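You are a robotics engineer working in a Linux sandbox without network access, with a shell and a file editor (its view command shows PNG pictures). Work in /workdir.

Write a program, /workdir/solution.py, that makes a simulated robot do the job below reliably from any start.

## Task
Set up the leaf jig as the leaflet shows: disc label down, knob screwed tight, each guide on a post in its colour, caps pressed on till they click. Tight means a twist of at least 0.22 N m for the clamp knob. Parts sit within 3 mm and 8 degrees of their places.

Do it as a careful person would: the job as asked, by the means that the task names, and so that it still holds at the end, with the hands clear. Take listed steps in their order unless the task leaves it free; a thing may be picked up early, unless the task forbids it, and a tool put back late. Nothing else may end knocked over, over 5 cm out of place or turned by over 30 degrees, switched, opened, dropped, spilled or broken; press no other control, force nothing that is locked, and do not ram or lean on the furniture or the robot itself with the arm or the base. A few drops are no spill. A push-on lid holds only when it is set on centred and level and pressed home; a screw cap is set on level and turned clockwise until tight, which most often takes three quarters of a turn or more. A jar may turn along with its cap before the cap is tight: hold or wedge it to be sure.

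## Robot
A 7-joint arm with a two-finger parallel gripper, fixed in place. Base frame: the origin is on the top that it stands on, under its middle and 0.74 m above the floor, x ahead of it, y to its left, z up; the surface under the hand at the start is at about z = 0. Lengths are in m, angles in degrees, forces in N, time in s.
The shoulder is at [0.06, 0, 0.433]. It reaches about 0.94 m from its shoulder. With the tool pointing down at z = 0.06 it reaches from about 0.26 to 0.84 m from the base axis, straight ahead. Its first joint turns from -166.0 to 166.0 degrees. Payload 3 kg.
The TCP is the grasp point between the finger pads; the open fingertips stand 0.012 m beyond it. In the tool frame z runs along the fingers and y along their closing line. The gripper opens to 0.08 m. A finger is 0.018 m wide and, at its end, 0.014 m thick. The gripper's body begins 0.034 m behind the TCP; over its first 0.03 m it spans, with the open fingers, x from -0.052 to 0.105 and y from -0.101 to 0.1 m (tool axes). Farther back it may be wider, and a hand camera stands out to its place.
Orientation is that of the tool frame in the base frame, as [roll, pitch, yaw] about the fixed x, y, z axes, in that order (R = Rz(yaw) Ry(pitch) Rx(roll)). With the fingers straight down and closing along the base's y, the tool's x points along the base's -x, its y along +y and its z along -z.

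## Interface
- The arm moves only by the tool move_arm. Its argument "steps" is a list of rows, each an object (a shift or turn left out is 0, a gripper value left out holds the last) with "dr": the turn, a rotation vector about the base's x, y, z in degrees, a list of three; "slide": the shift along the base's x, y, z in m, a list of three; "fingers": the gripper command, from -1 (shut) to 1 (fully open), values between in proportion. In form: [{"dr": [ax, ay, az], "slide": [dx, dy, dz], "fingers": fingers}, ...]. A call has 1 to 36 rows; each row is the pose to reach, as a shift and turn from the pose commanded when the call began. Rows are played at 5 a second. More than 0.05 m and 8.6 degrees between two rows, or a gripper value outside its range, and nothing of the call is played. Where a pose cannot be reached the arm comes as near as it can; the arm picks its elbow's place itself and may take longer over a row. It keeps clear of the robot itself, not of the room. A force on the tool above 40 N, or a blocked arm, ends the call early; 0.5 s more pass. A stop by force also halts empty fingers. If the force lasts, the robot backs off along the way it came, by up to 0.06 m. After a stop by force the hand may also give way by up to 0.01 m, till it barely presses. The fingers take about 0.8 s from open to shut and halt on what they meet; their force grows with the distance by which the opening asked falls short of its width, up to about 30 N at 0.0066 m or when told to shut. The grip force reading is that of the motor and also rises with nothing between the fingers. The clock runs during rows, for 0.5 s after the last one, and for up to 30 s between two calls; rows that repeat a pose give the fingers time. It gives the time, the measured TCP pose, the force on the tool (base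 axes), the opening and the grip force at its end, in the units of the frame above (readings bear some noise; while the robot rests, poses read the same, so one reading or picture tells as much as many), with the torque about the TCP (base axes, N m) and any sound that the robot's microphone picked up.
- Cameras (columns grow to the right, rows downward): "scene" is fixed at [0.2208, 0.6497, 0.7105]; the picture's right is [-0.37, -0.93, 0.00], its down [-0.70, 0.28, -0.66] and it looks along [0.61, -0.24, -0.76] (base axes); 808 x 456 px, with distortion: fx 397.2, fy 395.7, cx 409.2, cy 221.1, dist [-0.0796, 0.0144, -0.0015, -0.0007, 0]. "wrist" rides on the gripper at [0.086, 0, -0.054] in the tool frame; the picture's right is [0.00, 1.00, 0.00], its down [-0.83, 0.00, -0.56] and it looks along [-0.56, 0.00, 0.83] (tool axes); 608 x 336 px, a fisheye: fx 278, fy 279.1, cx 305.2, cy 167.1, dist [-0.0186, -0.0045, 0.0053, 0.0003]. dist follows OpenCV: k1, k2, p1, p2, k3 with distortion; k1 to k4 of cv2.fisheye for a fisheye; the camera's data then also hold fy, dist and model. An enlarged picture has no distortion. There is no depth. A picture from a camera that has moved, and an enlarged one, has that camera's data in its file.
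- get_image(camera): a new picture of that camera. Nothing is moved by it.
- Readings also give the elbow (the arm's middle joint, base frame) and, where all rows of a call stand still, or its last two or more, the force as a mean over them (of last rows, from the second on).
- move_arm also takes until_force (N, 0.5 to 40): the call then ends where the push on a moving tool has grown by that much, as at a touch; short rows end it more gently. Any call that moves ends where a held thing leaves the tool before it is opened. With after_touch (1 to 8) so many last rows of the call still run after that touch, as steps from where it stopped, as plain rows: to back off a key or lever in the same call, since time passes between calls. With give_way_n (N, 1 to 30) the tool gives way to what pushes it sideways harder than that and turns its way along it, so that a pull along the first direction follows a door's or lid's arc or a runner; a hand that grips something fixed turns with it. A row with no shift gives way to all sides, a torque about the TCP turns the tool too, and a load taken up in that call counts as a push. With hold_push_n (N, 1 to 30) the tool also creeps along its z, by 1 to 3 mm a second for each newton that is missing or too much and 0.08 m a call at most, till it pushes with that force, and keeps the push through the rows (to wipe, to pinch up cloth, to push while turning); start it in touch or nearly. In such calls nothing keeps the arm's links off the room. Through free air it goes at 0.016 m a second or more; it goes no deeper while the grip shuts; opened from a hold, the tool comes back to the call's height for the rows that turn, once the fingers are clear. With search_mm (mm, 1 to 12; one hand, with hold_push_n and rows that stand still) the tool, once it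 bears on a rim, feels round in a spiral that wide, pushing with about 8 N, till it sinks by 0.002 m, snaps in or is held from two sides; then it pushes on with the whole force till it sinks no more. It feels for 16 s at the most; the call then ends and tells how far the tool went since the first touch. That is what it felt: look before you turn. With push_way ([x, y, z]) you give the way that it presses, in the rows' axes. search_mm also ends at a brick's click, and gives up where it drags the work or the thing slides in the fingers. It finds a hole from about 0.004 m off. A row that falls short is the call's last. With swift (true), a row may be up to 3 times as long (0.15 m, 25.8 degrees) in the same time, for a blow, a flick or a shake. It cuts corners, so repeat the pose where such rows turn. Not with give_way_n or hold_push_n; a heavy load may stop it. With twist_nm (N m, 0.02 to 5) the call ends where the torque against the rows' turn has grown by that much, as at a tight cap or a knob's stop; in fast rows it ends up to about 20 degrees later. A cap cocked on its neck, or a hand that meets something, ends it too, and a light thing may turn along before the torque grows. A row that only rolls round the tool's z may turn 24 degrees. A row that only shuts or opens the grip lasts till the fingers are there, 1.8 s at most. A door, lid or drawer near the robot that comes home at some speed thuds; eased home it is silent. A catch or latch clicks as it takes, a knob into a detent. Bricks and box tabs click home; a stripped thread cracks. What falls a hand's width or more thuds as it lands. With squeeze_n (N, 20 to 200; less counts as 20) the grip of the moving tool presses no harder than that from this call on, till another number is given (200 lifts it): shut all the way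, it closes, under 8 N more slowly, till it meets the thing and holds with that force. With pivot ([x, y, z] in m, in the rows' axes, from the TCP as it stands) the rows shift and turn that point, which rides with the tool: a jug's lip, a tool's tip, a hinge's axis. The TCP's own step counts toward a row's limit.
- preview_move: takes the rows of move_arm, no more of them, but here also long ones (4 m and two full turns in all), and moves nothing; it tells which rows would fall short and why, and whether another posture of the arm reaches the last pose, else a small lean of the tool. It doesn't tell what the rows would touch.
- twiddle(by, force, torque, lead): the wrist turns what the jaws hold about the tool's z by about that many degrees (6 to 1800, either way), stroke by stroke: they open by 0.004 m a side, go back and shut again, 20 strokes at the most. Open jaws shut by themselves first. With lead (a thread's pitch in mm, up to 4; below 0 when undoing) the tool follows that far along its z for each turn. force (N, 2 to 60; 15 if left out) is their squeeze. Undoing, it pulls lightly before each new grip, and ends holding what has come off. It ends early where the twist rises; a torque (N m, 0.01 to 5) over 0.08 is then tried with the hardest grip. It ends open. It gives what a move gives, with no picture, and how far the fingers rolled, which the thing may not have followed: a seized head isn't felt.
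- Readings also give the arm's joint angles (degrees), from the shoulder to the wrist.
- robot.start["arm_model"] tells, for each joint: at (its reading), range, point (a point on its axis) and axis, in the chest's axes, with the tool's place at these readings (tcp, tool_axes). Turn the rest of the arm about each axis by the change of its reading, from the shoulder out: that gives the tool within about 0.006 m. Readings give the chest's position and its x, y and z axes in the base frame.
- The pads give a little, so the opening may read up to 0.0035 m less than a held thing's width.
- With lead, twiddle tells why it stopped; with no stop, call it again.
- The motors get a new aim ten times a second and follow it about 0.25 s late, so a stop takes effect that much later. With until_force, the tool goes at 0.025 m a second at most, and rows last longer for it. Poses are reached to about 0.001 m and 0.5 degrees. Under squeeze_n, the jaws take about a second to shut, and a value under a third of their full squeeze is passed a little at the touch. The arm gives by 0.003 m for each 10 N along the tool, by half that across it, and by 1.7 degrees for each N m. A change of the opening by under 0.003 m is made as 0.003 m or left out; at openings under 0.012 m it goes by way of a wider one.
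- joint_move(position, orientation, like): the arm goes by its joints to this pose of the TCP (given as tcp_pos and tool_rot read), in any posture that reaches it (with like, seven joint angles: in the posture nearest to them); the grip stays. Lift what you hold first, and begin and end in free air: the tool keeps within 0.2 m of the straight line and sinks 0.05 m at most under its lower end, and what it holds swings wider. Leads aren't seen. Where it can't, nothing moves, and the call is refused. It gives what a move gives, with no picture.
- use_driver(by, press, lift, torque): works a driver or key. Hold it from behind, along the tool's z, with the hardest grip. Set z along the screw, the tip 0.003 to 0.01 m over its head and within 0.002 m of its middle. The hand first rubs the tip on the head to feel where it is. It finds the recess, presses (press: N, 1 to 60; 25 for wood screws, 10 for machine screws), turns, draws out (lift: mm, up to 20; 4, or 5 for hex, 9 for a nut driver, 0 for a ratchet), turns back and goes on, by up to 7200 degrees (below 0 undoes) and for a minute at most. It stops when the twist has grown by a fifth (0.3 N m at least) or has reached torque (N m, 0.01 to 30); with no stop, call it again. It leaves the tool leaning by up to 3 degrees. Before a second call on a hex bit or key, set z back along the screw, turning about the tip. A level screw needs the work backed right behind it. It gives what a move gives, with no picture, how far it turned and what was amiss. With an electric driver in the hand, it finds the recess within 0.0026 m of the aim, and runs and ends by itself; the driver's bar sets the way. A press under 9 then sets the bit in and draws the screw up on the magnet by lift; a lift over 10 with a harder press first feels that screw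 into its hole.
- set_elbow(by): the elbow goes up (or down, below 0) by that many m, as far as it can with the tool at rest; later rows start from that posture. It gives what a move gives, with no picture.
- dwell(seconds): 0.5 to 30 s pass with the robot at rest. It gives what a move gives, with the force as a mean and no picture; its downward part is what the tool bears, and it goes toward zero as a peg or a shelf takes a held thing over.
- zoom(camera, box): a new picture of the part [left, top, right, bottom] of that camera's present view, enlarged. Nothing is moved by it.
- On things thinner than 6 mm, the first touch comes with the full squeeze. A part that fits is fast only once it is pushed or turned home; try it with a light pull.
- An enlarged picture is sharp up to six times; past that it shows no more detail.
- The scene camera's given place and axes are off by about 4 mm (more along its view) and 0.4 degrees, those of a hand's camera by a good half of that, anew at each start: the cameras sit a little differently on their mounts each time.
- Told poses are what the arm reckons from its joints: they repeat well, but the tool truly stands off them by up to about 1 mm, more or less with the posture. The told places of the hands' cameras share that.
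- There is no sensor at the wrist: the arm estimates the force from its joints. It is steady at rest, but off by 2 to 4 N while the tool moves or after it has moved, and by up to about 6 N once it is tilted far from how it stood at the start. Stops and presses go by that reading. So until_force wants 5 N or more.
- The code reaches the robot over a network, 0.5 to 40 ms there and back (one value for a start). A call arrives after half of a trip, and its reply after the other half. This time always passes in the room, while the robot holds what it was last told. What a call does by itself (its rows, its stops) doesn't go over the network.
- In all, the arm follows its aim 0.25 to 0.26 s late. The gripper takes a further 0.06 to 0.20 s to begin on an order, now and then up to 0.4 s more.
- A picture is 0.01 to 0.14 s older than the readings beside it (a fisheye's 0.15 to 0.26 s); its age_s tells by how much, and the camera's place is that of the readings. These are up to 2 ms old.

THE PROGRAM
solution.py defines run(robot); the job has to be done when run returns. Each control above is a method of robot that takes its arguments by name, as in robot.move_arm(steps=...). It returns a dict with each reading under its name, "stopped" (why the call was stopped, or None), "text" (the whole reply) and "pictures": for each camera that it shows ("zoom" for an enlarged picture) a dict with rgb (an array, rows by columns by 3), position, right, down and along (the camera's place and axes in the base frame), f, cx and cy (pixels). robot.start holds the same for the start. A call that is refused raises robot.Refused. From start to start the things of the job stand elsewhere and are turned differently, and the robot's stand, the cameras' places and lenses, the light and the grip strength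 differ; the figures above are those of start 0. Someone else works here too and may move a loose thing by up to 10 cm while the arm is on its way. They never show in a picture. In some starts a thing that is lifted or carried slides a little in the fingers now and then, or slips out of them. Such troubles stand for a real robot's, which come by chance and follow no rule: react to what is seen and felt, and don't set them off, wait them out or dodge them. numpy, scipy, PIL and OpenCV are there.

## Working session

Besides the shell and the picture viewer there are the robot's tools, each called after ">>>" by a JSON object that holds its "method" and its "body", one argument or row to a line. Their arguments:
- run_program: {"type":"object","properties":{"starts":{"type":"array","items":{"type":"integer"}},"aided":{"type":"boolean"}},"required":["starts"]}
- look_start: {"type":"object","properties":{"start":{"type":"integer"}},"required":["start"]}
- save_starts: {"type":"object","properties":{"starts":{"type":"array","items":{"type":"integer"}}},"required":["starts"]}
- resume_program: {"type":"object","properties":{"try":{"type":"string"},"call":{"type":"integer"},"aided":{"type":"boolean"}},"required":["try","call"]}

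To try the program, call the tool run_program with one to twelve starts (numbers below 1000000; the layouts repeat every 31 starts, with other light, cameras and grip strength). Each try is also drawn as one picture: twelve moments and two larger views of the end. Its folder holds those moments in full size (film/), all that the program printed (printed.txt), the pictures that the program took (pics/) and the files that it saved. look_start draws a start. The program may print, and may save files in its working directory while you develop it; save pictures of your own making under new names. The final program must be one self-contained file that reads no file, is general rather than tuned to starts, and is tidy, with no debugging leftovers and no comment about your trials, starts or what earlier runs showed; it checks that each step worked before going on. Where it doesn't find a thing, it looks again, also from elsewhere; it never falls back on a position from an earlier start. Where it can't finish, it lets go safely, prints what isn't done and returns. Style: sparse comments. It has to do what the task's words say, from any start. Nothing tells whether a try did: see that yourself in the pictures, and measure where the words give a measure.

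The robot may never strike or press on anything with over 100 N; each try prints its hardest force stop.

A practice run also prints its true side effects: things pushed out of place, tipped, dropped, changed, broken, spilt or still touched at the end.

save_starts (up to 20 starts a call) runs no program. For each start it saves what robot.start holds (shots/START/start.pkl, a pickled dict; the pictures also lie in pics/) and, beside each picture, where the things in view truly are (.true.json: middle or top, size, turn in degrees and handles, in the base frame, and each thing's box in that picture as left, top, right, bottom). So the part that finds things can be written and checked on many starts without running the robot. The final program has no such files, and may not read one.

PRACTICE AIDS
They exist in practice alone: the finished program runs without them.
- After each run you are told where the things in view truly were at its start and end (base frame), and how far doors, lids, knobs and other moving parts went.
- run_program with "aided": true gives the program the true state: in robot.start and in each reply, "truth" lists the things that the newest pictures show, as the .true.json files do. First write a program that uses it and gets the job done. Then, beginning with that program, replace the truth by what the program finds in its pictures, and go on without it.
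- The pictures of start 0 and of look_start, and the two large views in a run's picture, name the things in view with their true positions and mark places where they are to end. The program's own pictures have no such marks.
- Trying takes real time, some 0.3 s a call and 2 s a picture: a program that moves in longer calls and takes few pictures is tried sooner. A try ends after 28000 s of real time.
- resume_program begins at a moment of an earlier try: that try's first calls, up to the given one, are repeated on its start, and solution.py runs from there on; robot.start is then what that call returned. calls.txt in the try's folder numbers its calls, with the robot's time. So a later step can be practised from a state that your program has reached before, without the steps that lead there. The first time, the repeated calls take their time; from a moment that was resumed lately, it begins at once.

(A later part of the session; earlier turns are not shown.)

```bash
cd /workdir && cat > solution.py <<'E'
import numpy as np
def run(robot):
    def knob():
        r = robot.get_image(camera="wrist")
        return [t['yaw'] for n in ('clamp knob',) for t in r['truth'] if t['name'] == n]
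    def turn(d, n=1):
        return robot.move_arm(steps=[{"dr": [0, 0, d * min(k + 1, n) / n]} for k in range(n + 1)])
    def twist(n=8):
        t = [robot.dwell(seconds=0.5)['wrist_torque'][2] for _ in range(n)]
        return round(float(np.mean(t)), 2), round(float(np.std(t)), 2)
    print('open', twist(3), knob())
    for tq in (0.1, 0.16, 0.22, 0.3, 0.4):
        r = robot.twiddle(by=-30, lead=-1, torque=tq)
        print('undo', tq, r['fingers rolled'], r['strokes'], r['stopped'], knob(), r['width'])
        if not r['stopped']: break
    for tq in (0.05, 0.1, 0.16, 0.22, 0.3, 0.4, 0.5):
        r = robot.twiddle(by=120, lead=1, torque=tq)
        print('do', tq, r['fingers rolled'], r['strokes'], r['stopped'], knob(), r.get('heard'))
    robot.move_arm(steps=[{"fingers": 0.3}] * 3)
E
```

```text
(no output)
```

>>> {"method": "resume_program", "body": {
  "try": "020_start110",
  "call": 246,
  "aided": true
}}

```text
start 110: the program ran to its end; ended at 617 s after 27 calls; force stops 0; side effects: none; picture: runs/026_start110/film.png
truly, at the start (base frame, m): leaf jig base middle [0.52, 0.145, 0.029], turned -135.0 degrees; recordable disc middle [0.716, 0.236, 0.071], turned 40.0 degrees; red arc guide middle [0.712, 0.404, 0.019], turned 176.0 degrees; blue arc guide middle [0.564, 0.292, 0.019], turned -125.0 degrees; red arc guide middle [0.382, 0.088, 0.019], turned 103.0 degrees; blue arc guide middle [0.31, -0.018, 0.019], turned 135.0 degrees; black post cap middle [0.78, 0.294, 0.019], turned 34.0 degrees; black post cap middle [0.671, 0.252, 0.019], turned -173.0 degrees; black post cap middle [0.477, 0.001, 0.019], turned 20.0 degrees; black post cap middle [0.339, -0.09, 0.019], turned 123.0 degrees; clamp knob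 middle [0.444, -0.117, 0.017], turned -137.0 degrees; jig disc board middle [0.676, 0.283, 0.016], turned -140.0 degrees; jig knob board middle [0.375, -0.014, 0.006], turned -135.0 degrees; leaf jig leaflet middle [0.644, -0.091, 0.133], turned -136.0 degrees
truly, at the end (base frame, m): leaf jig base middle [0.519, 0.145, 0.029], turned -136.0 degrees; recordable disc middle [0.519, 0.145, 0.037], turned 45.0 degrees; red arc guide middle [0.712, 0.404, 0.019], turned 176.0 degrees; blue arc guide middle [0.564, 0.292, 0.019], turned -125.0 degrees; red arc guide middle [0.382, 0.088, 0.019], turned 103.0 degrees; blue arc guide middle [0.31, -0.018, 0.019], turned 135.0 degrees; black post cap middle [0.78, 0.294, 0.019], turned 34.0 degrees; black post cap middle [0.671, 0.252, 0.019], turned -173.0 degrees; black post cap middle [0.477, 0.001, 0.019], turned 20.0 degrees; black post cap middle [0.339, -0.09, 0.019], turned 123.0 degrees; clamp knob middle [0.519, 0.145, 0.054], turned 60.0 degrees; jig disc board middle [0.676, 0.283, 0.016], turned -140.0 degrees; jig knob board middle [0.375, -0.014, 0.006], turned -135.0 degrees; leaf jig leaflet middle [0.644, -0.091, 0.133], turned -136.0 degrees
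open (-0.05, 0.0) [69.0]
undo 0.1 0.0 2 the twist at the wrist rose to the torque asked for [66.0] 0.0535
undo 0.16 0.0 2 the twist at the wrist rose to the torque asked for [63.0] 0.0532
undo 0.22 -1.0 2 the twist at the wrist rose to the torque asked for [63.0] 0.0532
undo 0.3 -30.0 2 None [84.0] 0.0524
do 0.05 2.0 2 the twist at the wrist rose to the torque asked for [74.0] None
do 0.1 2.0 2 the twist at the wrist rose to the torque asked for [70.0] None
do 0.16 0.0 2 the twist at the wrist rose to the torque asked for [73.0] None
do 0.22 2.0 2 the twist at the wrist rose to the torque asked for [72.0] None
do 0.3 2.0 2 the twist at the wrist rose to the torque asked for [66.0] None
do 0.4 1.0 2 the twist at the wrist rose to the torque asked for [64.0] None
do 0.5 120.0 2 None [60.0] None
```

```bash
cd /workdir && cat > solution.py <<'E'
import numpy as np
def run(robot):
    def knob():
        r = robot.get_image(camera="wrist")
        return [t['yaw'] for n in ('clamp knob',) for t in r['truth'] if t['name'] == n]
    def turn(d, n=1):
        return robot.move_arm(steps=[{"dr": [0, 0, d * min(k + 1, n) / n]} for k in range(n + 1)])
    def twist(n=5):
        t = [robot.dwell(seconds=0.5)['wrist_torque'][2] for _ in range(n)]
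        return round(float(np.mean(t)), 2), round(float(np.std(t)), 2)
    print('open', twist(3), knob())
    r = robot.move_arm(steps=[{"fingers": -1}] * 8, squeeze_n=20)
    print('shut', r['gripper_force'], r['width'], r['ft_force'], twist(), knob())
    for k in range(18):
        r = turn(-3, 2); print('cw', r['tool_rot'][2], r['width'], r['ft_force'], twist(), knob(), r.get('heard') or '')
    robot.move_arm(steps=[{"fingers": 0.3}] * 3)
    print('open', twist(), knob())
E
```

```text
(no output)
```

>>> {"method": "resume_program", "body": {
  "try": "020_start110",
  "call": 246,
  "aided": true
}}

```text
start 110: the program ran to its end; ended at 603 s after 144 calls; force stops 0; side effects: none; picture: runs/027_start110/film.png
truly, at the start (base frame, m): leaf jig base middle [0.52, 0.145, 0.029], turned -135.0 degrees; recordable disc middle [0.716, 0.236, 0.071], turned 40.0 degrees; red arc guide middle [0.712, 0.404, 0.019], turned 176.0 degrees; blue arc guide middle [0.564, 0.292, 0.019], turned -125.0 degrees; red arc guide middle [0.382, 0.088, 0.019], turned 103.0 degrees; blue arc guide middle [0.31, -0.018, 0.019], turned 135.0 degrees; black post cap middle [0.78, 0.294, 0.019], turned 34.0 degrees; black post cap middle [0.671, 0.252, 0.019], turned -173.0 degrees; black post cap middle [0.477, 0.001, 0.019], turned 20.0 degrees; black post cap middle [0.339, -0.09, 0.019], turned 123.0 degrees; clamp knob middle [0.444, -0.117, 0.017], turned -137.0 degrees; jig disc board middle [0.676, 0.283, 0.016], turned -140.0 degrees; jig knob board middle [0.375, -0.014, 0.006], turned -135.0 degrees; leaf jig leaflet middle [0.644, -0.091, 0.133], turned -136.0 degrees
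truly, at the end (base frame, m): leaf jig base middle [0.519, 0.145, 0.029], turned -135.0 degrees; recordable disc middle [0.52, 0.145, 0.037], turned 46.0 degrees; red arc guide middle [0.712, 0.404, 0.019], turned 176.0 degrees; blue arc guide middle [0.564, 0.292, 0.019], turned -125.0 degrees; red arc guide middle [0.382, 0.088, 0.019], turned 103.0 degrees; blue arc guide middle [0.31, -0.018, 0.019], turned 135.0 degrees; black post cap middle [0.78, 0.294, 0.019], turned 34.0 degrees; black post cap middle [0.671, 0.252, 0.019], turned -173.0 degrees; black post cap middle [0.477, 0.001, 0.019], turned 20.0 degrees; black post cap middle [0.339, -0.09, 0.019], turned 123.0 degrees; clamp knob middle [0.519, 0.145, 0.054], turned 64.0 degrees; jig disc board middle [0.676, 0.283, 0.016], turned -140.0 degrees; jig knob board middle [0.375, -0.014, 0.006], turned -135.0 degrees; leaf jig leaflet middle [0.644, -0.091, 0.133], turned -136.0 degrees
open (-0.05, 0.0) [69.0]
shut 17.7 0.0348 [1.8, 1.8, 0.2] (-0.2, 0.09) [69.0]
cw -157.3 0.0348 [1.7, 0.7, 1.1] (0.04, 0.16) [69.0] 
cw -160.5 0.0348 [2.2, 2.2, -0.2] (-0.0, 0.1) [69.0] 
cw -163.8 0.0346 [2.1, 1.7, 1.2] (-0.01, 0.11) [69.0] 
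cw -166.8 0.0343 [1.9, 2.3, 1.1] (-0.17, 0.07) [69.0] 
cw -169.3 0.0343 [4.0, 0.6, 0.7] (0.11, 0.13) [68.0] 
cw -172.0 0.0343 [0.9, 1.7, 0.8] (0.16, 0.11) [65.0] 
cw -175.1 0.0346 [0.8, 1.7, 1.4] (0.16, 0.2) [65.0] 
cw -178.2 0.0346 [-0.2, -0.4, -0.4] (0.05, 0.19) [64.0] 
cw 178.7 0.0348 [0.3, -0.3, 1.5] (0.15, 0.14) [64.0] 
cw 175.4 0.0348 [0.5, 0.6, 1.9] (0.13, 0.08) [64.0] 
cw 172.3 0.0346 [0.5, 0.8, 3.6] (0.01, 0.09) [64.0] 
cw 169.3 0.0346 [-0.9, 2.0, -0.1] (-0.19, 0.12) [64.0] 
cw 166.5 0.0343 [1.3, 1.4, -0.2] (-0.08, 0.11) [64.0] 
cw 163.9 0.0343 [0.1, 1.5, 1.3] (0.18, 0.12) [64.0] 
cw 160.9 0.0346 [1.8, 1.4, -0.1] (0.12, 0.1) [64.0] 
cw 157.8 0.0346 [-0.1, 3.0, 0.2] (0.05, 0.12) [64.0] 
cw 154.5 0.0348 [0.1, 0.3, 1.3] (0.07, 0.09) [64.0] 
cw 151.7 0.0348 [0.3, 1.2, 1.8] (-0.01, 0.13) [64.0] 
open (-0.1, 0.01) [64.0]
```

```bash
cd /workdir; wc -l src/*.py; cat dev/mk.sh; cat src/70_job.py
```

```text
  101 src/10_base.py
  176 src/15_shapes.py
  120 src/20_chain.py
  422 src/30_sight.py
  106 src/40_arm.py
  302 src/50_room.py
  143 src/60_grasp.py
  444 src/70_job.py
 1814 total
#!/bin/bash
cd /workdir
if [ "$1" = final ]; then cat src/*.py > solution.py; else cat src/*.py dev/trace.py "$@" > solution.py; fi
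python3 -c "import ast;ast.parse(open('/workdir/solution.py').read())"; wc -l solution.py


# ---------------------------------------------------------------- the job

class Job:
    def __init__(self, robot):
        self.robot, self.arm, self.chain = robot, Arm(robot), Chain(robot.start)
        self.room = Room(self.arm, self.chain)
        self.attempts, self.failed_fits = [], 0
        self.pending, self.secured = None, False
        self.faults = (Trouble, robot.Refused, ValueError, IndexError)

    def open_seats(self, seats):
        return [seat for seat in seats if seat not in self.room.seated]

    def persist(self, step, done, tries):
        """Repeats a step until it has done its part."""
        for _ in range(tries):
            if done():
                return
            try:
                step()
            except self.faults as trouble:
                print(f"Trying again: {trouble}")
                self.back_off()
        if not done():
            raise Trouble("too many tries failed")

    def back_off(self):
        arm = self.arm
        arm.rest()
        if arm.lost_hold:
            self.room.suspect(arm.held.kind, arm.pose.p)
            arm.held = None
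        if arm.pose.p[2] < 0.11:
            arm.line(arm.aim.shifted((0.12 - arm.pose.p[2]) * Z), 0.01)

    def get_bearings(self):
        room = self.room
        views = room.survey()
        room.find_leaflet(views)
        if room.jig is None:
            room.find_jig(views)
        for view in views:
            room.gather_leads(view)
        return views

    # ------------------------------------------------------------ taking parts

    def examine(self, kind, lead):
        """Close views of what lies at a lead or next to it, none if all is bare there; and that place."""
        room, views = self.room, []
        for _ in room.visit(lead, [OVERHEAD, ASLANT, ASLANT]):
            if not views:
                room.forget(lead, 0.1)
                room.drop_leads(lead)
            wide = room.glance()
            if not views:
                lead = room.lead_near(kind, lead)
                if wide.shows_bare(lead, 16):
                    break
            views.append(self.arm.zoom(lead, 0.06))
        return views, lead

    def find(self, kind):
        """A loose part of this kind, with the close views that show it."""
        room = self.room
        taken = [room.jig @ seat.pose.p for seat in room.seated if seat.kind is kind]
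        while (lead := room.best_lead(kind)) is not None:
            room.doubts.append((kind.name, lead))
            views, lead = self.examine(kind, lead)
            found = recognise(kind, views, lead, room.fixed)
            if found.score > 0.58 and all(norm(flat(found.pose.p - place)) > 5 * MM for place in taken):
                room.doubts.pop()
                return found.pose, views
        self.get_bearings()
        raise Trouble(f"no {kind.name} was found")

    def plan(self, kind, pose, views):
        """A grasp on the part, or a drag if there is none or grasps keep failing there; and the posture for it."""
        room, local = self.room, surroundings(kind, pose, views, self.room)
        attempts = [old for old in self.attempts if norm(old.p - pose.p) < 0.05]
        for planner in (plan_drags, plan_grasps) if len(attempts) % 3 == 2 else (plan_grasps, plan_drags):
            plan, posture = room.easiest(
                plan._replace(cost=plan.cost + 2 * sum(norm(plan.pose.turn_to(old)) < 25 for old in attempts))
                for plan in planner(kind, pose, local, room))
            if plan:
                return plan, posture
        room.doubts.append((kind.name, pose.p))
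        raise Trouble(f"there is no clear way to the {kind.name}")

    def drag(self, drag):
        """The arm's give turns a little too much depth into a light press."""
        arm = self.arm
        arm.go(drag.pose.shifted(0.012 * Z))
        arm.line(drag.pose.shifted(-2.5 * MM * Z), 3 * MM, until_force=20)
        if arm.reply["stopped"]:
            raise Trouble("the fingers met something before the part")
        arm.line(drag.pose.shifted(drag.shift - 2.5 * MM * Z), 4 * MM, until_force=15)
        arm.rise(0.03)

    def close_on(self, kind, grasp):
        """Goes in by touch from the hover, and shuts the fingers if nothing was in the way."""
        arm = self.arm
        if not arm.reaches(grasp.pose):
            raise Trouble(f"the {kind.name} is out of reach that way")
        arm.go(hover(grasp))
        if not arm.feel(grasp.pose) and (norm(arm.pose.p - grasp.pose.p) > 2 * MM or arm.load > 12):
            raise Trouble(f"the fingers met something on the way to the {kind.name}")
        arm.fingers(0, 0)
        if abs(arm.width - grasp.width + MM) > 3 * MM or arm.load > 25:
            arm.fingers(grasp.opening)
            raise Trouble(f"the fingers didn't close on the {kind.name}")
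        arm.held, self.failed_fits = Held(kind, grasp.in_hand, arm.width), 0

    def pick(self, kind):
        """Takes a loose part of this kind, or drags it to where it can be taken."""
        arm, room = self.arm, self.room
        pose, views = self.find(kind)
        plan, posture = self.plan(kind, pose, views)
        self.attempts.append(plan.pose)
        arm.fingers(plan.opening if isinstance(plan, Grasp) else 0)
        room.travel(hover(plan), posture)
        view = arm.zoom(pose @ corners(kind.shape).mean(0), 0.05)
        now = fit(kind.shape, pose, [view], [2, 2, 0.2, 0.5, 0.5, 2], (3, 2, 1, 0.7), room.fixed)
        room.drop_leads(pose.p)
        room.suspect(kind, pose.p)
        if now.score < 0.25 or norm(now.pose.p - pose.p) > 3 * MM:
            raise Trouble(f"the {kind.name} is no longer where it was")
        plan = plan._replace(pose=plan.pose.shifted(now.pose.p - pose.p))
        if isinstance(plan, Drag):
            self.drag(plan)
            room.drop_leads(pose.p)
            return room.suspect(kind, pose.p + 0.8 * plan.shift)
        self.close_on(kind, plan)
        self.attempts.pop()
        room.drop_leads(pose.p)
        arm.go(arm.aim.shifted(-HOVER * plan.way), 0.01)
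        self.check_hold(arm.zoom(arm.pose.p, 0.05))

    def check_hold(self, view):
        """Measures how the part lies in the fingers, and gives how far it has slid."""
        arm = self.arm
        kind, before, _ = arm.held
        if arm.lost_hold:
            raise Trouble(f"the {kind.name} slipped out")
        view.carried = view.carried[:1]
        found = Fit(None, 0.0)
        for slide, tilt in product((0, 8), (0, -12, 12, -25, 25)):
            guess = arm.pose @ before.nudged(vec(0, 0, slide, 0, tilt, 0), before @ kind.grips[0].middle)
            trial = fit(kind.shape, guess, [view], [2, 0.4, 2, 1, 3, 1 + 9 * kind.is_round], (5, 3, 2, 1, 0.7),
                        axes=arm.pose.R)
            found = trial if trial.score > found.score + 0.25 else found
            if found.score > 0.7:
                break
        if found.score > 0.5:
            arm.held = arm.held._replace(pose=arm.pose.inverse @ found.pose)
        view.carried = arm.carried
        return norm(arm.held.pose.p - before.p)

    def let_go(self):
        arm = self.arm
        arm.fingers(*(arm.width + vec(4, 8, 14) * MM))
        arm.held = None

    def set_down(self):
        """Puts the held part on a free patch of the table, as near upright as the hand can lean."""
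        arm, room = self.arm, self.room
        kind = arm.held.kind
        for spot in room.free_spots((arm.pose.p + room.jig.p) / 2):
            order = np.argsort(landing_tilts(arm.held.pose) + np.abs(LEANS) / 8)
            R = np.array([tool_down(yaw, lean) for lean in LEANS[order] for yaw in range(0, 360, 30)])
            solid = np.vstack([arm.held.pose @ corners(kind.shape), finger_points(arm.width)])
            p = spot - (solid @ R[:, 2].T).min(0)[:, None] * Z
            clear = np.flatnonzero(room.headroom(HAND_POINTS, p, R, 0.02) > 4 * MM)[:24]
            if len(clear) == 0:
                continue
            poses = [Pose(p[k], R[k]) for k in clear]
            postures, cost = room.postures(poses)
            best = (cost + clear // 12).argmin()
            if np.isinf(cost[best]):
                continue
            room.travel(poses[best].shifted(0.07 * Z), postures[best])
            view = room.glance()
            patch = spot + grid(range(-30, 31, 3), range(-30, 31, 3), [0])
            shown = view.sample(view.open, patch) > 0
            if (view.sample(view.masks["green"], patch[shown]) == 0).sum() > 20:
                room.forget(spot, 0.04)
                room.redraw()
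                continue
            arm.go(poses[best].shifted(0.02 * Z))
            arm.feel(poses[best].shifted(-0.5 * MM * Z))
            self.let_go()
            arm.rise(0.07)
            room.forget(spot, 0.04)
            room.redraw()
            room.suspect(kind, spot)
            return
        raise Trouble(f"there is no room to set the {kind.name} down")

    # ------------------------------------------------------------ seating parts

    def hover_over(self, seats):
        """Brings the held part just above the best of these seats; gives the seat and the tool's pose at it."""
        arm, room = self.arm, self.room
        kind = arm.held.kind
        options = [(seat, seat.pose @ standing(0 * Z, yaw)) for seat in seats
                   for yaw in (range(0, 360, 20) if kind.is_round else [0])]
        poses = [room.jig @ place @ arm.held.pose.inverse for _, place in options]
        postures, cost = room.postures(poses)
        p, R = poses_of(poses)
        cost += sum(room.headroom(HAND_POINTS, p, R, margin) < 5 * MM for margin in (0.005, 0.01, 0.02, 0.03))
        cost += 0.5 * angle(R[:, :, 0], p - room.jig.p) / 180 * (kind is not KNOB)
        if np.isinf(cost.min()):
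            raise Trouble(f"the {kind.name}'s seat is out of reach")
        (seat, place), posture = options[cost.argmin()], postures[cost.argmin()]
        above = place.shifted((kind.entry + 0.025) * Z)
        room.travel(room.jig @ above @ arm.held.pose.inverse, posture)
        for _ in range(3):
            view = arm.zoom(arm.pose @ (0.04 * Z), 0.1)
            moved = self.check_hold(view) + room.follow_jig([view])
            if not fits_seat(arm.held.pose):
                raise Trouble(f"the {kind.name} has turned in the fingers")
            if moved < 4 * MM:
                return seat, room.jig @ place @ arm.held.pose.inverse
            arm.go(room.jig @ above @ arm.held.pose.inverse)
        raise Trouble("the jig or the part keeps moving")

    def lower(self, seats):
        """Lowers the held part on to a seat by touch, pushes a cap till it clicks, and lets go."""
        arm, kind = self.arm, self.arm.held.kind
        self.failed_fits += 1
        seat, home = self.hover_over(seats)
        arm.go(home.shifted((kind.entry + 4 * MM) * Z), 0.01)
        arm.feel(home.shifted(-1.5 * MM * Z))
        slack, clicked = (8 if kind is KNOB else 5.5 if kind is CAP else 1.5) * MM, arm.clicked
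        if kind is CAP:
            clicked = clicked or arm.press(25, search_mm=3) or arm.press(30)
        elif arm.pose.p[2] > home.p[2] + slack:
            arm.press(8, search_mm=3)
        if not clicked and arm.pose.p[2] > home.p[2] + slack:
            raise Trouble(f"the {kind.name} didn't go on")
        self.pending, self.secured = seat, clicked or kind in GUIDES.values()
        self.let_go()
        if kind is KNOB:
            self.tighten()
        arm.rise(0.05)

    def tighten(self):
        """From round the knob's head, screws it down until the twist rises."""
        arm = self.arm
        for _ in range(6):
            arm.fingers(0.046)
            arm.go(Pose(vec(*self.room.jig.p[:2], arm.aim.p[2]), tool_down(heading(arm.pose.R[:, 0]))), 0.005)
            arm.note(self.robot.twiddle(by=720, lead=1, torque=0.3))
            self.secured = "torque asked for" in arm.reply["text"]
            if self.secured:
                break
        arm.fingers(0.05)

    def reach_down_to(self, point):
        """Brings the upright tool to the hover over a point of the jig, and gives its pose at that point."""
        poses = [Pose(point, tool_down(yaw)) for yaw in range(0, 360, 20)]
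        postures, cost = self.room.postures(poses)
        cost += sum(self.room.headroom(HAND_POINTS, *poses_of(poses), margin) < 5 * MM for margin in (0.01, 0.03))
        self.room.travel(poses[cost.argmin()].shifted(HOVER * Z), postures[cost.argmin()])
        return poses[cost.argmin()]

    def screw_again(self, foot):
        self.arm.fingers(0.05)
        if not self.arm.feel(self.reach_down_to(foot + 29 * MM * Z)):
            raise Trouble("the fingers met something on the way to the knob")
        if self.secured:
            self.arm.note(self.robot.twiddle(by=-360, lead=-1))
        self.tighten()
        self.arm.rise(0.05)

    def press_again(self, foot, height):
        """Presses on the cap's top with the fingers shut."""
        arm = self.arm
        arm.fingers(0)
        touch = self.reach_down_to(foot + 26.5 * MM * Z)
        arm.feel(touch.shifted(2 * MM * Z))
        arm.line(touch.shifted(-(height + 0.012) * Z), MM, until_force=33)
        self.secured = True
        arm.rise(0.05)

    def height_over(self, seat):
        """How far above its seat the pictures show the part, or None if they don't show it square on its axis."""
        arm, room, kind = self.arm, self.room, seat.kind
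        middle = room.jig @ (0.04 * Z)
        views = [arm.zoom(middle, 0.115) for _ in room.visit(room.jig @ seat.pose.p, [ASLANT, ASLANT])]
        room.follow_jig(views)
        place, slack = room.jig @ seat.pose, [2, 2, 3, 2, 2, 25 if kind.is_round else 4]
        found = max((fit(kind.shape, place.shifted(lift * Z), views, slack, (4, 2.5, 1.5, 1), room.fixed)
                     for lift in np.arange(0, kind.entry, 5 * MM)), key=lambda f: f.score)
        off = found.pose.p - place.p
        label_up = kind is DISC and any(view.sample(view.masks["bluish"], place @ ring(56.4, 0.6)).mean() > 0.3
                                        for view in views)
        square_on = norm(flat(off)) < 2.5 * MM and alike(kind, found.pose.R, place.R, 7)
        return off[2] if found.score > 0.45 and square_on and not label_up else None

    def finish(self):
        """Looks at the part that was last let go on the jig, and books it or works on it again."""
        room, seat = self.room, self.pending
        height = self.height_over(seat)
        place = room.jig @ seat.pose.p
        if height is not None and height < 2 * MM and self.secured:
            self.pending = None
            room.seated.append(seat)
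            room.drop_leads(place)
            room.redraw()
        elif height is not None and seat.kind is KNOB:
            self.screw_again(place + height * Z)
        elif height is not None and seat.kind is CAP:
            self.press_again(place + height * Z, height)
        else:
            self.pending = None
            if seat.kind is not DISC:
                room.suspect(seat.kind, place)
            raise Trouble(f"not seen in place: {seat.name}")

    def mount_part(self, seats):
        held, seats = self.arm.held, self.open_seats(seats)
        if held and fits_seat(held.pose) and self.failed_fits < 2:
            self.lower([seat for seat in seats if seat.kind is held.kind])
        elif held:
            self.set_down()
        elif self.pending:
            self.finish()
        else:
            self.pick(seats[0].kind)

    # ------------------------------------------------------------ the disc

    def pick_disc(self):
        arm, room = self.arm, self.room
        holds = [Pose(IN_RACK.p + 54.5 * MM * Z, tool_down(yaw)).inverse @ IN_RACK for yaw in (90, -90)]
        poses = [room.rack @ IN_RACK @ hold.inverse for hold in holds]
        postures, cost = room.postures(poses)
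        cost += [self.disc_approach(hold)[0] for hold in holds]
        if np.isinf(cost.min()):
            raise Trouble("the disc is out of reach")
        hold, front = holds[cost.argmin()], room.rack.R[:, 0]
        arm.fingers(0.03)
        room.travel(poses[cost.argmin()].shifted(HOVER * Z + 0.07 * front), postures[cost.argmin()])
        found = room.fit_rack(room.rack, [arm.zoom(room.rack @ IN_RACK.p, 0.09)])
        if found.score < 0.4 or norm(found.pose.p - room.rack.p) > 5 * MM:
            room.rack, room.disc_in_rack = None, False
            raise Trouble("the disc is no longer where it was")
        self.close_on(DISC, Grasp(room.rack @ IN_RACK @ hold.inverse, -Z, 1.2 * MM, 0.03, hold, 0))
        arm.rise(0.04, 0.008)
        near = room.carved.distance(room.rack.p) < 0.07
        room.carved.set(np.where(near, np.minimum(room.carved.height, 0.046), room.carved.height))
        room.disc_in_rack = False
        room.redraw()

    def disc_approach(self, hold):
        """The best pose to hang the disc over the spindle from, with the fingers 30 degrees below level."""
        room, poses = self.room, []
        up = np.sign(hold.R[1, 2])
        for yaw in heading(room.jig.R[:, 0]) + np.add.outer(np.arange(45, 360, 90), np.arange(-20, 21, 10)).ravel():
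            R = turn(Z, yaw) @ turn(Y, 120) @ turn(Z, 90 * -up)
            poses.append(Pose(room.jig.p + 1.5 * MM * towards(yaw) + 47 * MM * Z - R @ hold.p, R))
        postures, cost = room.postures(poses)
        p, R = poses_of(poses)
        for margin, price in ((0.005, 20), (0.015, 2), (0.03, 1)):
            cost += price * (room.headroom(HAND_POINTS, p, R, margin) < 3 * MM)
        cost += np.tile([0.6, 0.2, 0, 0.2, 0.6], 4)
        return cost.min(), poses[cost.argmin()], postures[cost.argmin()]

    def check_disc_hold(self):
        """Reads how deep the disc sits off where its rim crosses the dark side of the pads; gives how far it slid."""
        arm, depths = self.arm, np.arange(-5.5, 11, 0.25)
        view = arm.zoom(arm.pose @ (vec(9, 0, 3) * MM), 0.018)
        rim, pads = (view.sample(view.smooth[..., 0], arm.pose @ grid([8.8], ys, depths)).reshape(len(ys), -1)
                     for ys in (np.linspace(-0.5, 0.5, 7), [-4, 4]))
        rim, dark = rim.mean(0), np.median(pads)
        if rim[-8:].mean() < 1.3 * dark:
            arm.held = None
            raise Trouble("the disc slipped out")
        crossing = depths[np.cumsum(rim - 0.75 * dark - 0.25 * rim[-8:].mean()).argmin()]
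        before = arm.held.pose
        arm.held = arm.held._replace(pose=Pose((crossing + 59.35) * MM * Z, before.R))
        return norm(arm.held.pose.p - before.p)

    def place_disc(self):
        """Hangs the disc on the spindle, and lets it tip flat by opening the fingers slowly."""
        arm, room = self.arm, self.room
        self.check_disc_hold()
        cost, home, posture = self.disc_approach(arm.held.pose)
        if cost > 20:
            raise Trouble("there is no room to bring the disc to the jig")
        room.travel(home.shifted(0.06 * Z), posture)
        middle = home @ arm.held.pose.p - room.jig.p
        room.follow_jig([arm.wide()])
        self.check_disc_hold()
        home = Pose(room.jig.p + middle - home.R @ arm.held.pose.p, home.R)
        arm.go(home.shifted(0.025 * Z))
        arm.feel(home)
        if self.check_disc_hold() > 2 * MM or norm(arm.pose.p - home.p) > 3 * MM:
            raise Trouble("the disc didn't go over the spindle")
        for width in (0.03, 0.055, 0.08):
            arm.fingers(*np.linspace(arm.width + 4 * MM, width, 5))
        arm.held, self.pending, self.secured = None, DISC_SEAT, True
        arm.go(arm.aim.shifted(-0.03 * unit(flat(home.R[:, 2]))), 0.005)
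        arm.rise(0.08)

    def mount_disc(self):
        if self.arm.held:
            return self.place_disc()
        if self.pending:
            return self.finish()
        if not self.room.disc_in_rack:
            self.room.find_disc(self.get_bearings())
        self.pick_disc()

    def work(self):
        self.persist(self.mount_disc, lambda: not self.open_seats([DISC_SEAT]), 14)
        for seats in ([KNOB_SEAT], GUIDE_SEATS, CAP_SEATS):
            self.persist(lambda: self.mount_part(seats), lambda: not self.open_seats(seats), 16 + 14 * len(seats))

    def give_up(self):
        """Puts down what is held, on a free patch or else right below, and takes the hand clear."""
        arm = self.arm
        if arm.held:
            with suppress(*self.faults):
                self.set_down()
        if arm.held:
            arm.feel(arm.aim.shifted(-arm.aim.p[2] * Z))
            self.let_go()
        self.back_off()


def run(robot):
    job = Job(robot)
    try:
        job.work()
    except job.faults as trouble:
        print(f"Stopped: {trouble}")
        with suppress(*job.faults):
            job.give_up()
    left = job.open_seats([DISC_SEAT, KNOB_SEAT, *GUIDE_SEATS, *CAP_SEATS])
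    print("Not done: " + "; ".join(seat.name for seat in left) if left else "The leaf jig is set up.")
```

```bash
cd /workdir; cat src/10_base.py src/15_shapes.py src/40_arm.py
```

```text
"""Sets up the leaf jig: the disc, the clamp knob, four arc guides and four post caps.

Things are found by fitting their shapes to pictures of the wrist camera. A part that lies badly for its seat is
first stood upright on a free patch of the table.
"""
from collections import namedtuple
from contextlib import suppress
from dataclasses import dataclass
from functools import cached_property, lru_cache
from itertools import combinations, product

import cv2
import numpy as np
from scipy import ndimage
from scipy.spatial import ConvexHull
from scipy.spatial.transform import Rotation

MM = 1e-3
X, Y, Z = np.eye(3)


class Trouble(Exception):
    """A step went wrong in a way that another look and another try may mend."""


def vec(*values):
    return np.array(values, float)


def norm(v):
    return np.linalg.norm(v, axis=-1)


def dot(a, b):
    return (a * b).sum(-1)


def unit(v):
    return np.asarray(v, float) / np.maximum(norm(v), 1e-12)[..., None]


def flat(v):
    return v * vec(1, 1, 0)


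def turn(axis, degrees):
    return Rotation.from_rotvec(unit(axis) * np.asarray(degrees)[..., None], degrees=True).as_matrix()


def heading(v):
    return np.degrees(np.arctan2(v[1], v[0]))


def towards(degrees):
    return turn(Z, degrees) @ X


def angle(a, b):
    return np.degrees(np.arccos(np.clip(dot(unit(a), unit(b)), -1, 1)))


def tool_down(yaw, lean=0.0):
    """Fingers down with the camera's side towards yaw; a positive lean swings the hand that way over the fingers."""
    return turn(Z, yaw) @ turn(X, 180) @ turn(Y, -np.asarray(lean))


def grid(xs, ys, zs):
    return np.array(list(product(xs, ys, zs))) * MM


class Pose(namedtuple("Pose", "p R")):
    def __matmul__(self, other):
        if isinstance(other, Pose):
            return Pose(self.p + self.R @ other.p, self.R @ other.R)
        return self.p + other @ self.R.T

    @property
    def inverse(self):
        return Pose(-self.R.T @ self.p, self.R.T)

    def shifted(self, by):
        return Pose(self.p + by, self.R)

    def turned(self, R, about):
        return Pose(about + R @ (self.p - about), R @ self.R)

    def nudged(self, x, about, axes=np.eye(3)):
        """Shifted by x[:3] mm and turned by x[3:6] degrees, both along the given axes."""
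        spin = Rotation.from_rotvec(axes @ x[3:6], degrees=True).as_matrix()
        return self.turned(spin, about).shifted(axes @ x[:3] * MM)

    def turn_to(self, other):
        return Rotation.from_matrix(other.R @ self.R.T).as_rotvec(degrees=True)


def standing(p, yaw=0.0):
    return Pose(p, turn(Z, yaw))


def tool_pose(reply):
    return Pose(vec(*reply["tcp_pos"]), Rotation.from_euler("xyz", reply["tool_rot"], degrees=True).as_matrix())


# ---------------------------------------------------------------- shapes

class Solid:
    """A convex body of one paint."""

    def __init__(self, paint, *points):
        points = np.vstack(points)
        hull = ConvexHull(points)
        faces = hull.equations
        edges = np.array([(corners[k - 1], corners[k - 2], i, j)
                          for i, (corners, beside) in enumerate(zip(hull.simplices, hull.neighbors))
                          for k, j in enumerate(beside) if j > i and faces[i, :3] @ faces[j, :3] < 0.99999])
        self.paint, self.points = paint, points[hull.vertices]
        self.ends, self.sides = points[edges[:, :2]], faces[edges[:, 2:]]
        self.faces = np.unique(faces.round(7), axis=0)
        self.middle = self.points.mean(0)
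        self.radius = norm(self.points - self.middle).max()

    def entry(self, eye, rays):
        """The multiple of each ray at which it enters the solid, infinite for a miss."""
        ranges = np.full(len(rays), np.inf)
        near = norm(np.cross(self.middle - eye, rays)) < self.radius * norm(rays)
        rate = rays[near] @ self.faces[:, :3].T
        t = -(self.faces @ np.append(eye, 1)) / np.where(np.abs(rate) < 1e-12, 1e-12, rate)
        enter, leave = np.where(rate < 0, t, -np.inf).max(1), np.where(rate >= 0, t, np.inf).min(1)
        ranges[near] = np.where((0 < enter) & (enter < leave), enter, np.inf)
        return ranges

    def contour(self, eye, spacing):
        """Points on the outline as seen from eye, with the directions along it and out of it."""
        facing = self.sides @ np.append(eye, 1) > 0
        rim = facing[:, 0] != facing[:, 1]
        a, b = self.ends[rim, 0], self.ends[rim, 1]
        run = np.cumsum(norm(b - a))
        marks = np.arange(spacing / 2, run[-1], spacing)
        k = np.searchsorted(run, marks)
        along = unit(b - a)[k]
        points = b[k] - along * (run[k] - marks)[:, None]
        outward = unit(np.cross(along, points - eye))
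        return points, along, outward * np.sign(dot(outward, points - self.middle))[:, None]


def corners(shape):
    return np.vstack([solid.points for solid in shape])


def bounds(shape):
    return corners(shape).min(0), corners(shape).max(0)


def first_hit(scene, eye, rays):
    """For a list of (shape, pose): how far each ray gets, and which of all their solids it meets (-1: none)."""
    ranges = np.array([solid.entry(pose.inverse @ eye, rays @ pose.R) for shape, pose in scene for solid in shape])
    nearest = ranges.min(0)
    return nearest, np.where(np.isfinite(nearest), ranges.argmin(0), -1)


def ring(radius, z, sides=32):
    return radius * MM * towards(np.arange(sides) * 360 / sides) + z * MM * Z


def lathe(paint, *profile, sides=32):
    return Solid(paint, *[ring(radius, z, sides) for radius, z in profile])


def square(half, *zs):
    return grid([-half, half], [-half, half], zs)


POST_RADIUS, BOARD, CLUTTER, TALL = 77.15 * MM, 12 * MM, 0.13, 0.27
DISC_LEVEL, GUIDE_LEVEL, CAP_LEVEL = 36.6 * MM, 37.3 * MM, 51.2 * MM
POSTS = {0: "red", 90: "blue", 180: "red", 270: "blue"}


def jig_shape():
    """The jig's x runs along the diagonal with the red posts."""
    plate = np.vstack([square(75, 2, 11.3), square(74.3, 12)]) @ turn(Z, 45)
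    solids = [Solid("white", plate), lathe("plain", (21, 12), (21, 34)), lathe("black", (21, 34), (21, 36)),
              lathe("plain", (7.3, 36), (7.3, 38.5), (3, 43.3), sides=12), lathe("plain", (3, 43), (3, 51.5), sides=8)]
    for bearing, colour in POSTS.items():
        foot = POST_RADIUS * towards(bearing)
        solids += [Solid(colour, square(8.85, 12, 37.25) + foot), Solid("plain", square(4.45, 37.25, 50) + foot),
                   Solid("plain", square(2.3, 50, 58.7) + foot)]
    return solids


def guide_shape(colour, tip):
    """The origin is under the middle of the block, and x points along the leaf."""
    radius = ((tip - 31.5) ** 2 + 37.5 ** 2) / (2 * (tip - 31.5))
    span = np.degrees(np.arcsin(37.5 / radius))
    arc = (radius * towards(np.linspace(-span, span, 15)) + (tip - radius) * X) * MM
    leaf = np.vstack([arc, grid([10.9], [-10.9, 10.9], [0]), grid([25], [-36, 36], [0])])
    return [Solid(colour, square(10.9, 0, 12.8)), Solid(colour, leaf, leaf + 1.6 * MM * Z)]


@lru_cache(64)
def hand_shape(millimetres):
    solids = [Solid("plain", grid([-22, 22], [-101, 101], [-34, -100]))]
    for side in (1, -1):
        def block(xs, ys, zs):
            return grid(xs, side * (millimetres / 2 + vec(*ys)), zs)
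        solids += [Solid("black", block([-8.8, 8.8], [0, 8.3], [-5.8, 8.5]), block([-5, 5], [0, 8.3], [12])),
                   Solid("black", block([8, 8.8], [8, 9.6], [-5.8, 8.5])),
                   Solid("plain", block([-8.7, 8.7], [8.3, 14.5], [-5.8, 8.5]), block([-5, 5], [8.3, 14.5], [12])),
                   Solid("plain", block([-8.7, 8.7], [8.5, 15], [-5.8]), block([-11, 11], [14, 28], [-24, -34]))]
    return solids


JIG = jig_shape()
BARE_DISC = [lathe("beige", (60, -0.6), (60, 0.6), sides=72)]
LABEL = [lathe("white", (60, -0.6), (60, 0.6), sides=72), lathe("blue", (57.5, 0.6), (57.5, 0.65), sides=72),
         lathe("white", (55.3, 0.65), (55.3, 0.7), sides=72)]
RACK = [Solid("plain", grid([-11, 11], [-52, 52], [12, 32]))]
IN_RACK = Pose(71 * MM * Z, turn(Y, 90))
LEAFLET = [Solid("white", grid([-96.5, 96.5], [-210, 210], [0]), grid([0], [-210, 210], [265]))]

# The middle of what the pads take, the line on which they close, and the width.
Grip = namedtuple("Grip", "middle across width")


@dataclass(eq=False)
class Kind:
    """Area is that of its usual outline in square mm, depths give a cost for how far in mm the grasp point stands off
    the middle of a grip, entry is how far above its seat it first meets the jig, and it is dragged by its spots."""
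    name: str
    shape: list
    paints: list
    area: float
    is_round: bool
    grips: list
    depths: dict
    entry: float
    spots: np.ndarray


@dataclass(eq=False)
class Seat:
    name: str
    kind: Kind
    pose: Pose


def round_grips(height, width):
    return [Grip(height * MM * Z, towards(bearing), width * MM) for bearing in range(0, 360, 10)]


def guide_kind(colour, tip):
    grips = [Grip(6.5 * MM * Z, across, 21.8 * MM) for across in (Y, -Y, X, -X)]
    depths = {7.8: 0, 8.6: 0.1, 6: 0.2, 10.3: 0.6, 12: 1.5}
    spots = np.vstack([grips[0].middle, grid([33], [-22, 0, 22], [1])])
    return Kind(f"{colour} guide", guide_shape(colour, tip), [colour], 2000, False, grips, depths, 21.5 * MM, spots)


GUIDES = {"red": guide_kind("red", 51.6), "blue": guide_kind("blue", 44.9)}
CAP = Kind("cap", [lathe("black", (8.5, 0), (9, 0.5), (9, 12), (6.5, 14.5)), lathe("hole", (3.1, -0.05), (3.1, 0))],
           ["black"], 300, True, round_grips(7.25, 18) + [Grip(7.25 * MM * Z, way * Z, 14.5 * MM) for way in (1, -1)],
           {7: 0, 8.2: 0.1, 5.5: 0.2, 10.3: 1.5}, 8 * MM, grid([0], [0], [7.25]))
KNOB = Kind("knob", [lathe("brass", (16.7, 0), (16.7, 3)), lathe("brass", (10.5, 3), (10.5, 19.6)),
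                     lathe("black", (16.75, 19.6), (17.95, 20.8), (17.95, 31.8), (16.75, 33), sides=8)],
            ["black", "brass"], 1150, True, round_grips(26.3, 35), {2.5: 0, 5: 0.1, 7.5: 0.2}, 14.5 * MM,
            ring(9, 26.3, 4))
DISC = Kind("disc", BARE_DISC, [], 11300, True, [], {}, 15 * MM, ring(35, 0, 6))
LOOSE_KINDS = [KNOB, *GUIDES.values(), CAP]


def post_seat(kind, bearing, level):
    return Seat(f"{kind.name} on {POSTS[bearing]} post {bearing // 180 + 1}", kind,
                standing(POST_RADIUS * towards(bearing) + level * Z, bearing + 180))


DISC_SEAT = Seat("disc label down on the hub", DISC, standing(DISC_LEVEL * Z))
KNOB_SEAT = Seat("knob screwed tight", KNOB, standing(GUIDE_LEVEL * Z))
GUIDE_SEATS = [post_seat(GUIDES[colour], bearing, GUIDE_LEVEL) for bearing, colour in POSTS.items()]
CAP_SEATS = [post_seat(CAP, bearing, CAP_LEVEL) for bearing in POSTS]


# ---------------------------------------------------------------- the arm

Held = namedtuple("Held", "kind pose width")


class Arm:
    """Moves and pictures, with track kept of the commanded pose and of the part in the hand."""

    def __init__(self, robot):
        self.robot, self.eye, self.held = robot, Eye(robot.start), None
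        self.note(robot.start)

    def note(self, reply, goal=None):
        """Takes in a reply and tells whether the tool got to the goal."""
        self.reply, self.pose, self.width = reply, tool_pose(reply), reply["width"]
        self.joints = vec(*reply["joint angles"])
        arrived = (goal is not None and not reply["stopped"] and norm(goal.p - self.pose.p) < 1.5 * MM
                   and norm(goal.turn_to(self.pose)) < 1.5)
        self.aim = goal if arrived else self.pose
        return arrived

    def line(self, goal, step=0.03, **options):
        shift, spin = goal.p - self.aim.p, self.aim.turn_to(goal)
        count = int(min(35, max(norm(shift) / step, norm(spin) / 6) + 1))
        shares = [*np.arange(1, count + 1) / count, 1]
        rows = [{"slide": (shift * share).tolist(), "dr": (spin * share).tolist()} for share in shares]
        return self.note(self.robot.move_arm(steps=rows, **options), goal)

    def expect(self, goal):
        if self.reply["stopped"] or norm(goal.p - self.pose.p) > 5 * MM or norm(goal.turn_to(self.pose)) > 4:
            raise Trouble(f"the arm didn't get there ({self.reply['stopped'] or 'it fell short'})")

    def go(self, goal, step=0.03, **options):
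        if norm(goal.p - self.aim.p) > 0.1 * MM or norm(goal.turn_to(self.aim)) > 0.1:
            if not self.line(goal, step, **options) and not self.reply["stopped"]:
                self.line(goal, step, **options)
            self.expect(goal)

    def feel(self, goal):
        """Goes slowly, and stops at a touch."""
        return self.line(goal, 4 * MM, until_force=7)

    def rise(self, by, step=0.015):
        self.go(self.aim.shifted(by * Z), step)

    def jump(self, goal, posture):
        orientation = Rotation.from_matrix(goal.R).as_euler("xyz", degrees=True)
        self.note(self.robot.joint_move(position=goal.p.tolist(), orientation=orientation.tolist(),
                                        like=posture.tolist()), goal)
        self.expect(goal)

    def reaches(self, goal):
        rows = [{"slide": (goal.p - self.aim.p).tolist(), "dr": self.aim.turn_to(goal).tolist()}]
        return not self.robot.preview_move(steps=rows).get("would fall short")

    def fingers(self, *widths):
        rows = [{"fingers": float(np.clip(width / 0.04 - 1, -1, 1))} for width in widths]
        self.note(self.robot.move_arm(steps=rows), self.aim)

    def press(self, force, **options):
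        """Pushes straight down, eases off again, and tells whether something clicked."""
        self.note(self.robot.move_arm(steps=[{}] * 3, hold_push_n=force, push_way=[0, 0, -1], **options))
        clicked, push = self.clicked, self.reply["ft_force"][2]
        if push > 10:
            self.note(self.robot.move_arm(steps=[{"slide": [0, 0, 0.25 * MM * push]}] * 2))
        return clicked

    @property
    def clicked(self):
        return any(sound in str(self.reply.get("heard")) for sound in ("snap", "click"))

    @property
    def lost_hold(self):
        return self.held is not None and abs(self.width - self.held.width) > 6 * MM

    @property
    def load(self):
        return norm(vec(*self.reply["ft_force"]))

    @property
    def carried(self):
        hand = [(hand_shape(round(self.width / MM)), self.pose)]
        return hand + [(self.held.kind.shape, self.pose @ self.held.pose)] if self.held else hand

    @property
    def outline(self):
        """Points on the hand and on what it holds, in the tool's frame."""
        load = [self.held.pose @ corners(self.held.kind.shape)[::3]] if self.held else []
        return np.vstack([HAND_POINTS, finger_points(self.width), *load])

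    def rest(self):
        self.note(self.robot.dwell(seconds=0.5), self.aim)

    def wide(self):
        self.rest()
        return View(self.robot.get_image(camera="wrist")["pictures"]["wrist"], self.eye, self.pose, self.carried)

    def zoom(self, point, half):
        lens = View(self.robot.start["pictures"]["wrist"], self.eye, self.pose, [])
        reach = int(min(half * lens.scale(point), lens.size[1] / 2 - 1))
        middle = np.clip(lens.pixels(point), reach, lens.size - reach).astype(int)
        self.rest()
        reply = self.robot.zoom(camera="wrist", box=[*(middle - reach).tolist(), *(middle + reach).tolist()])
        return View(reply["pictures"]["zoom"], self.eye, self.pose, self.carried)
```

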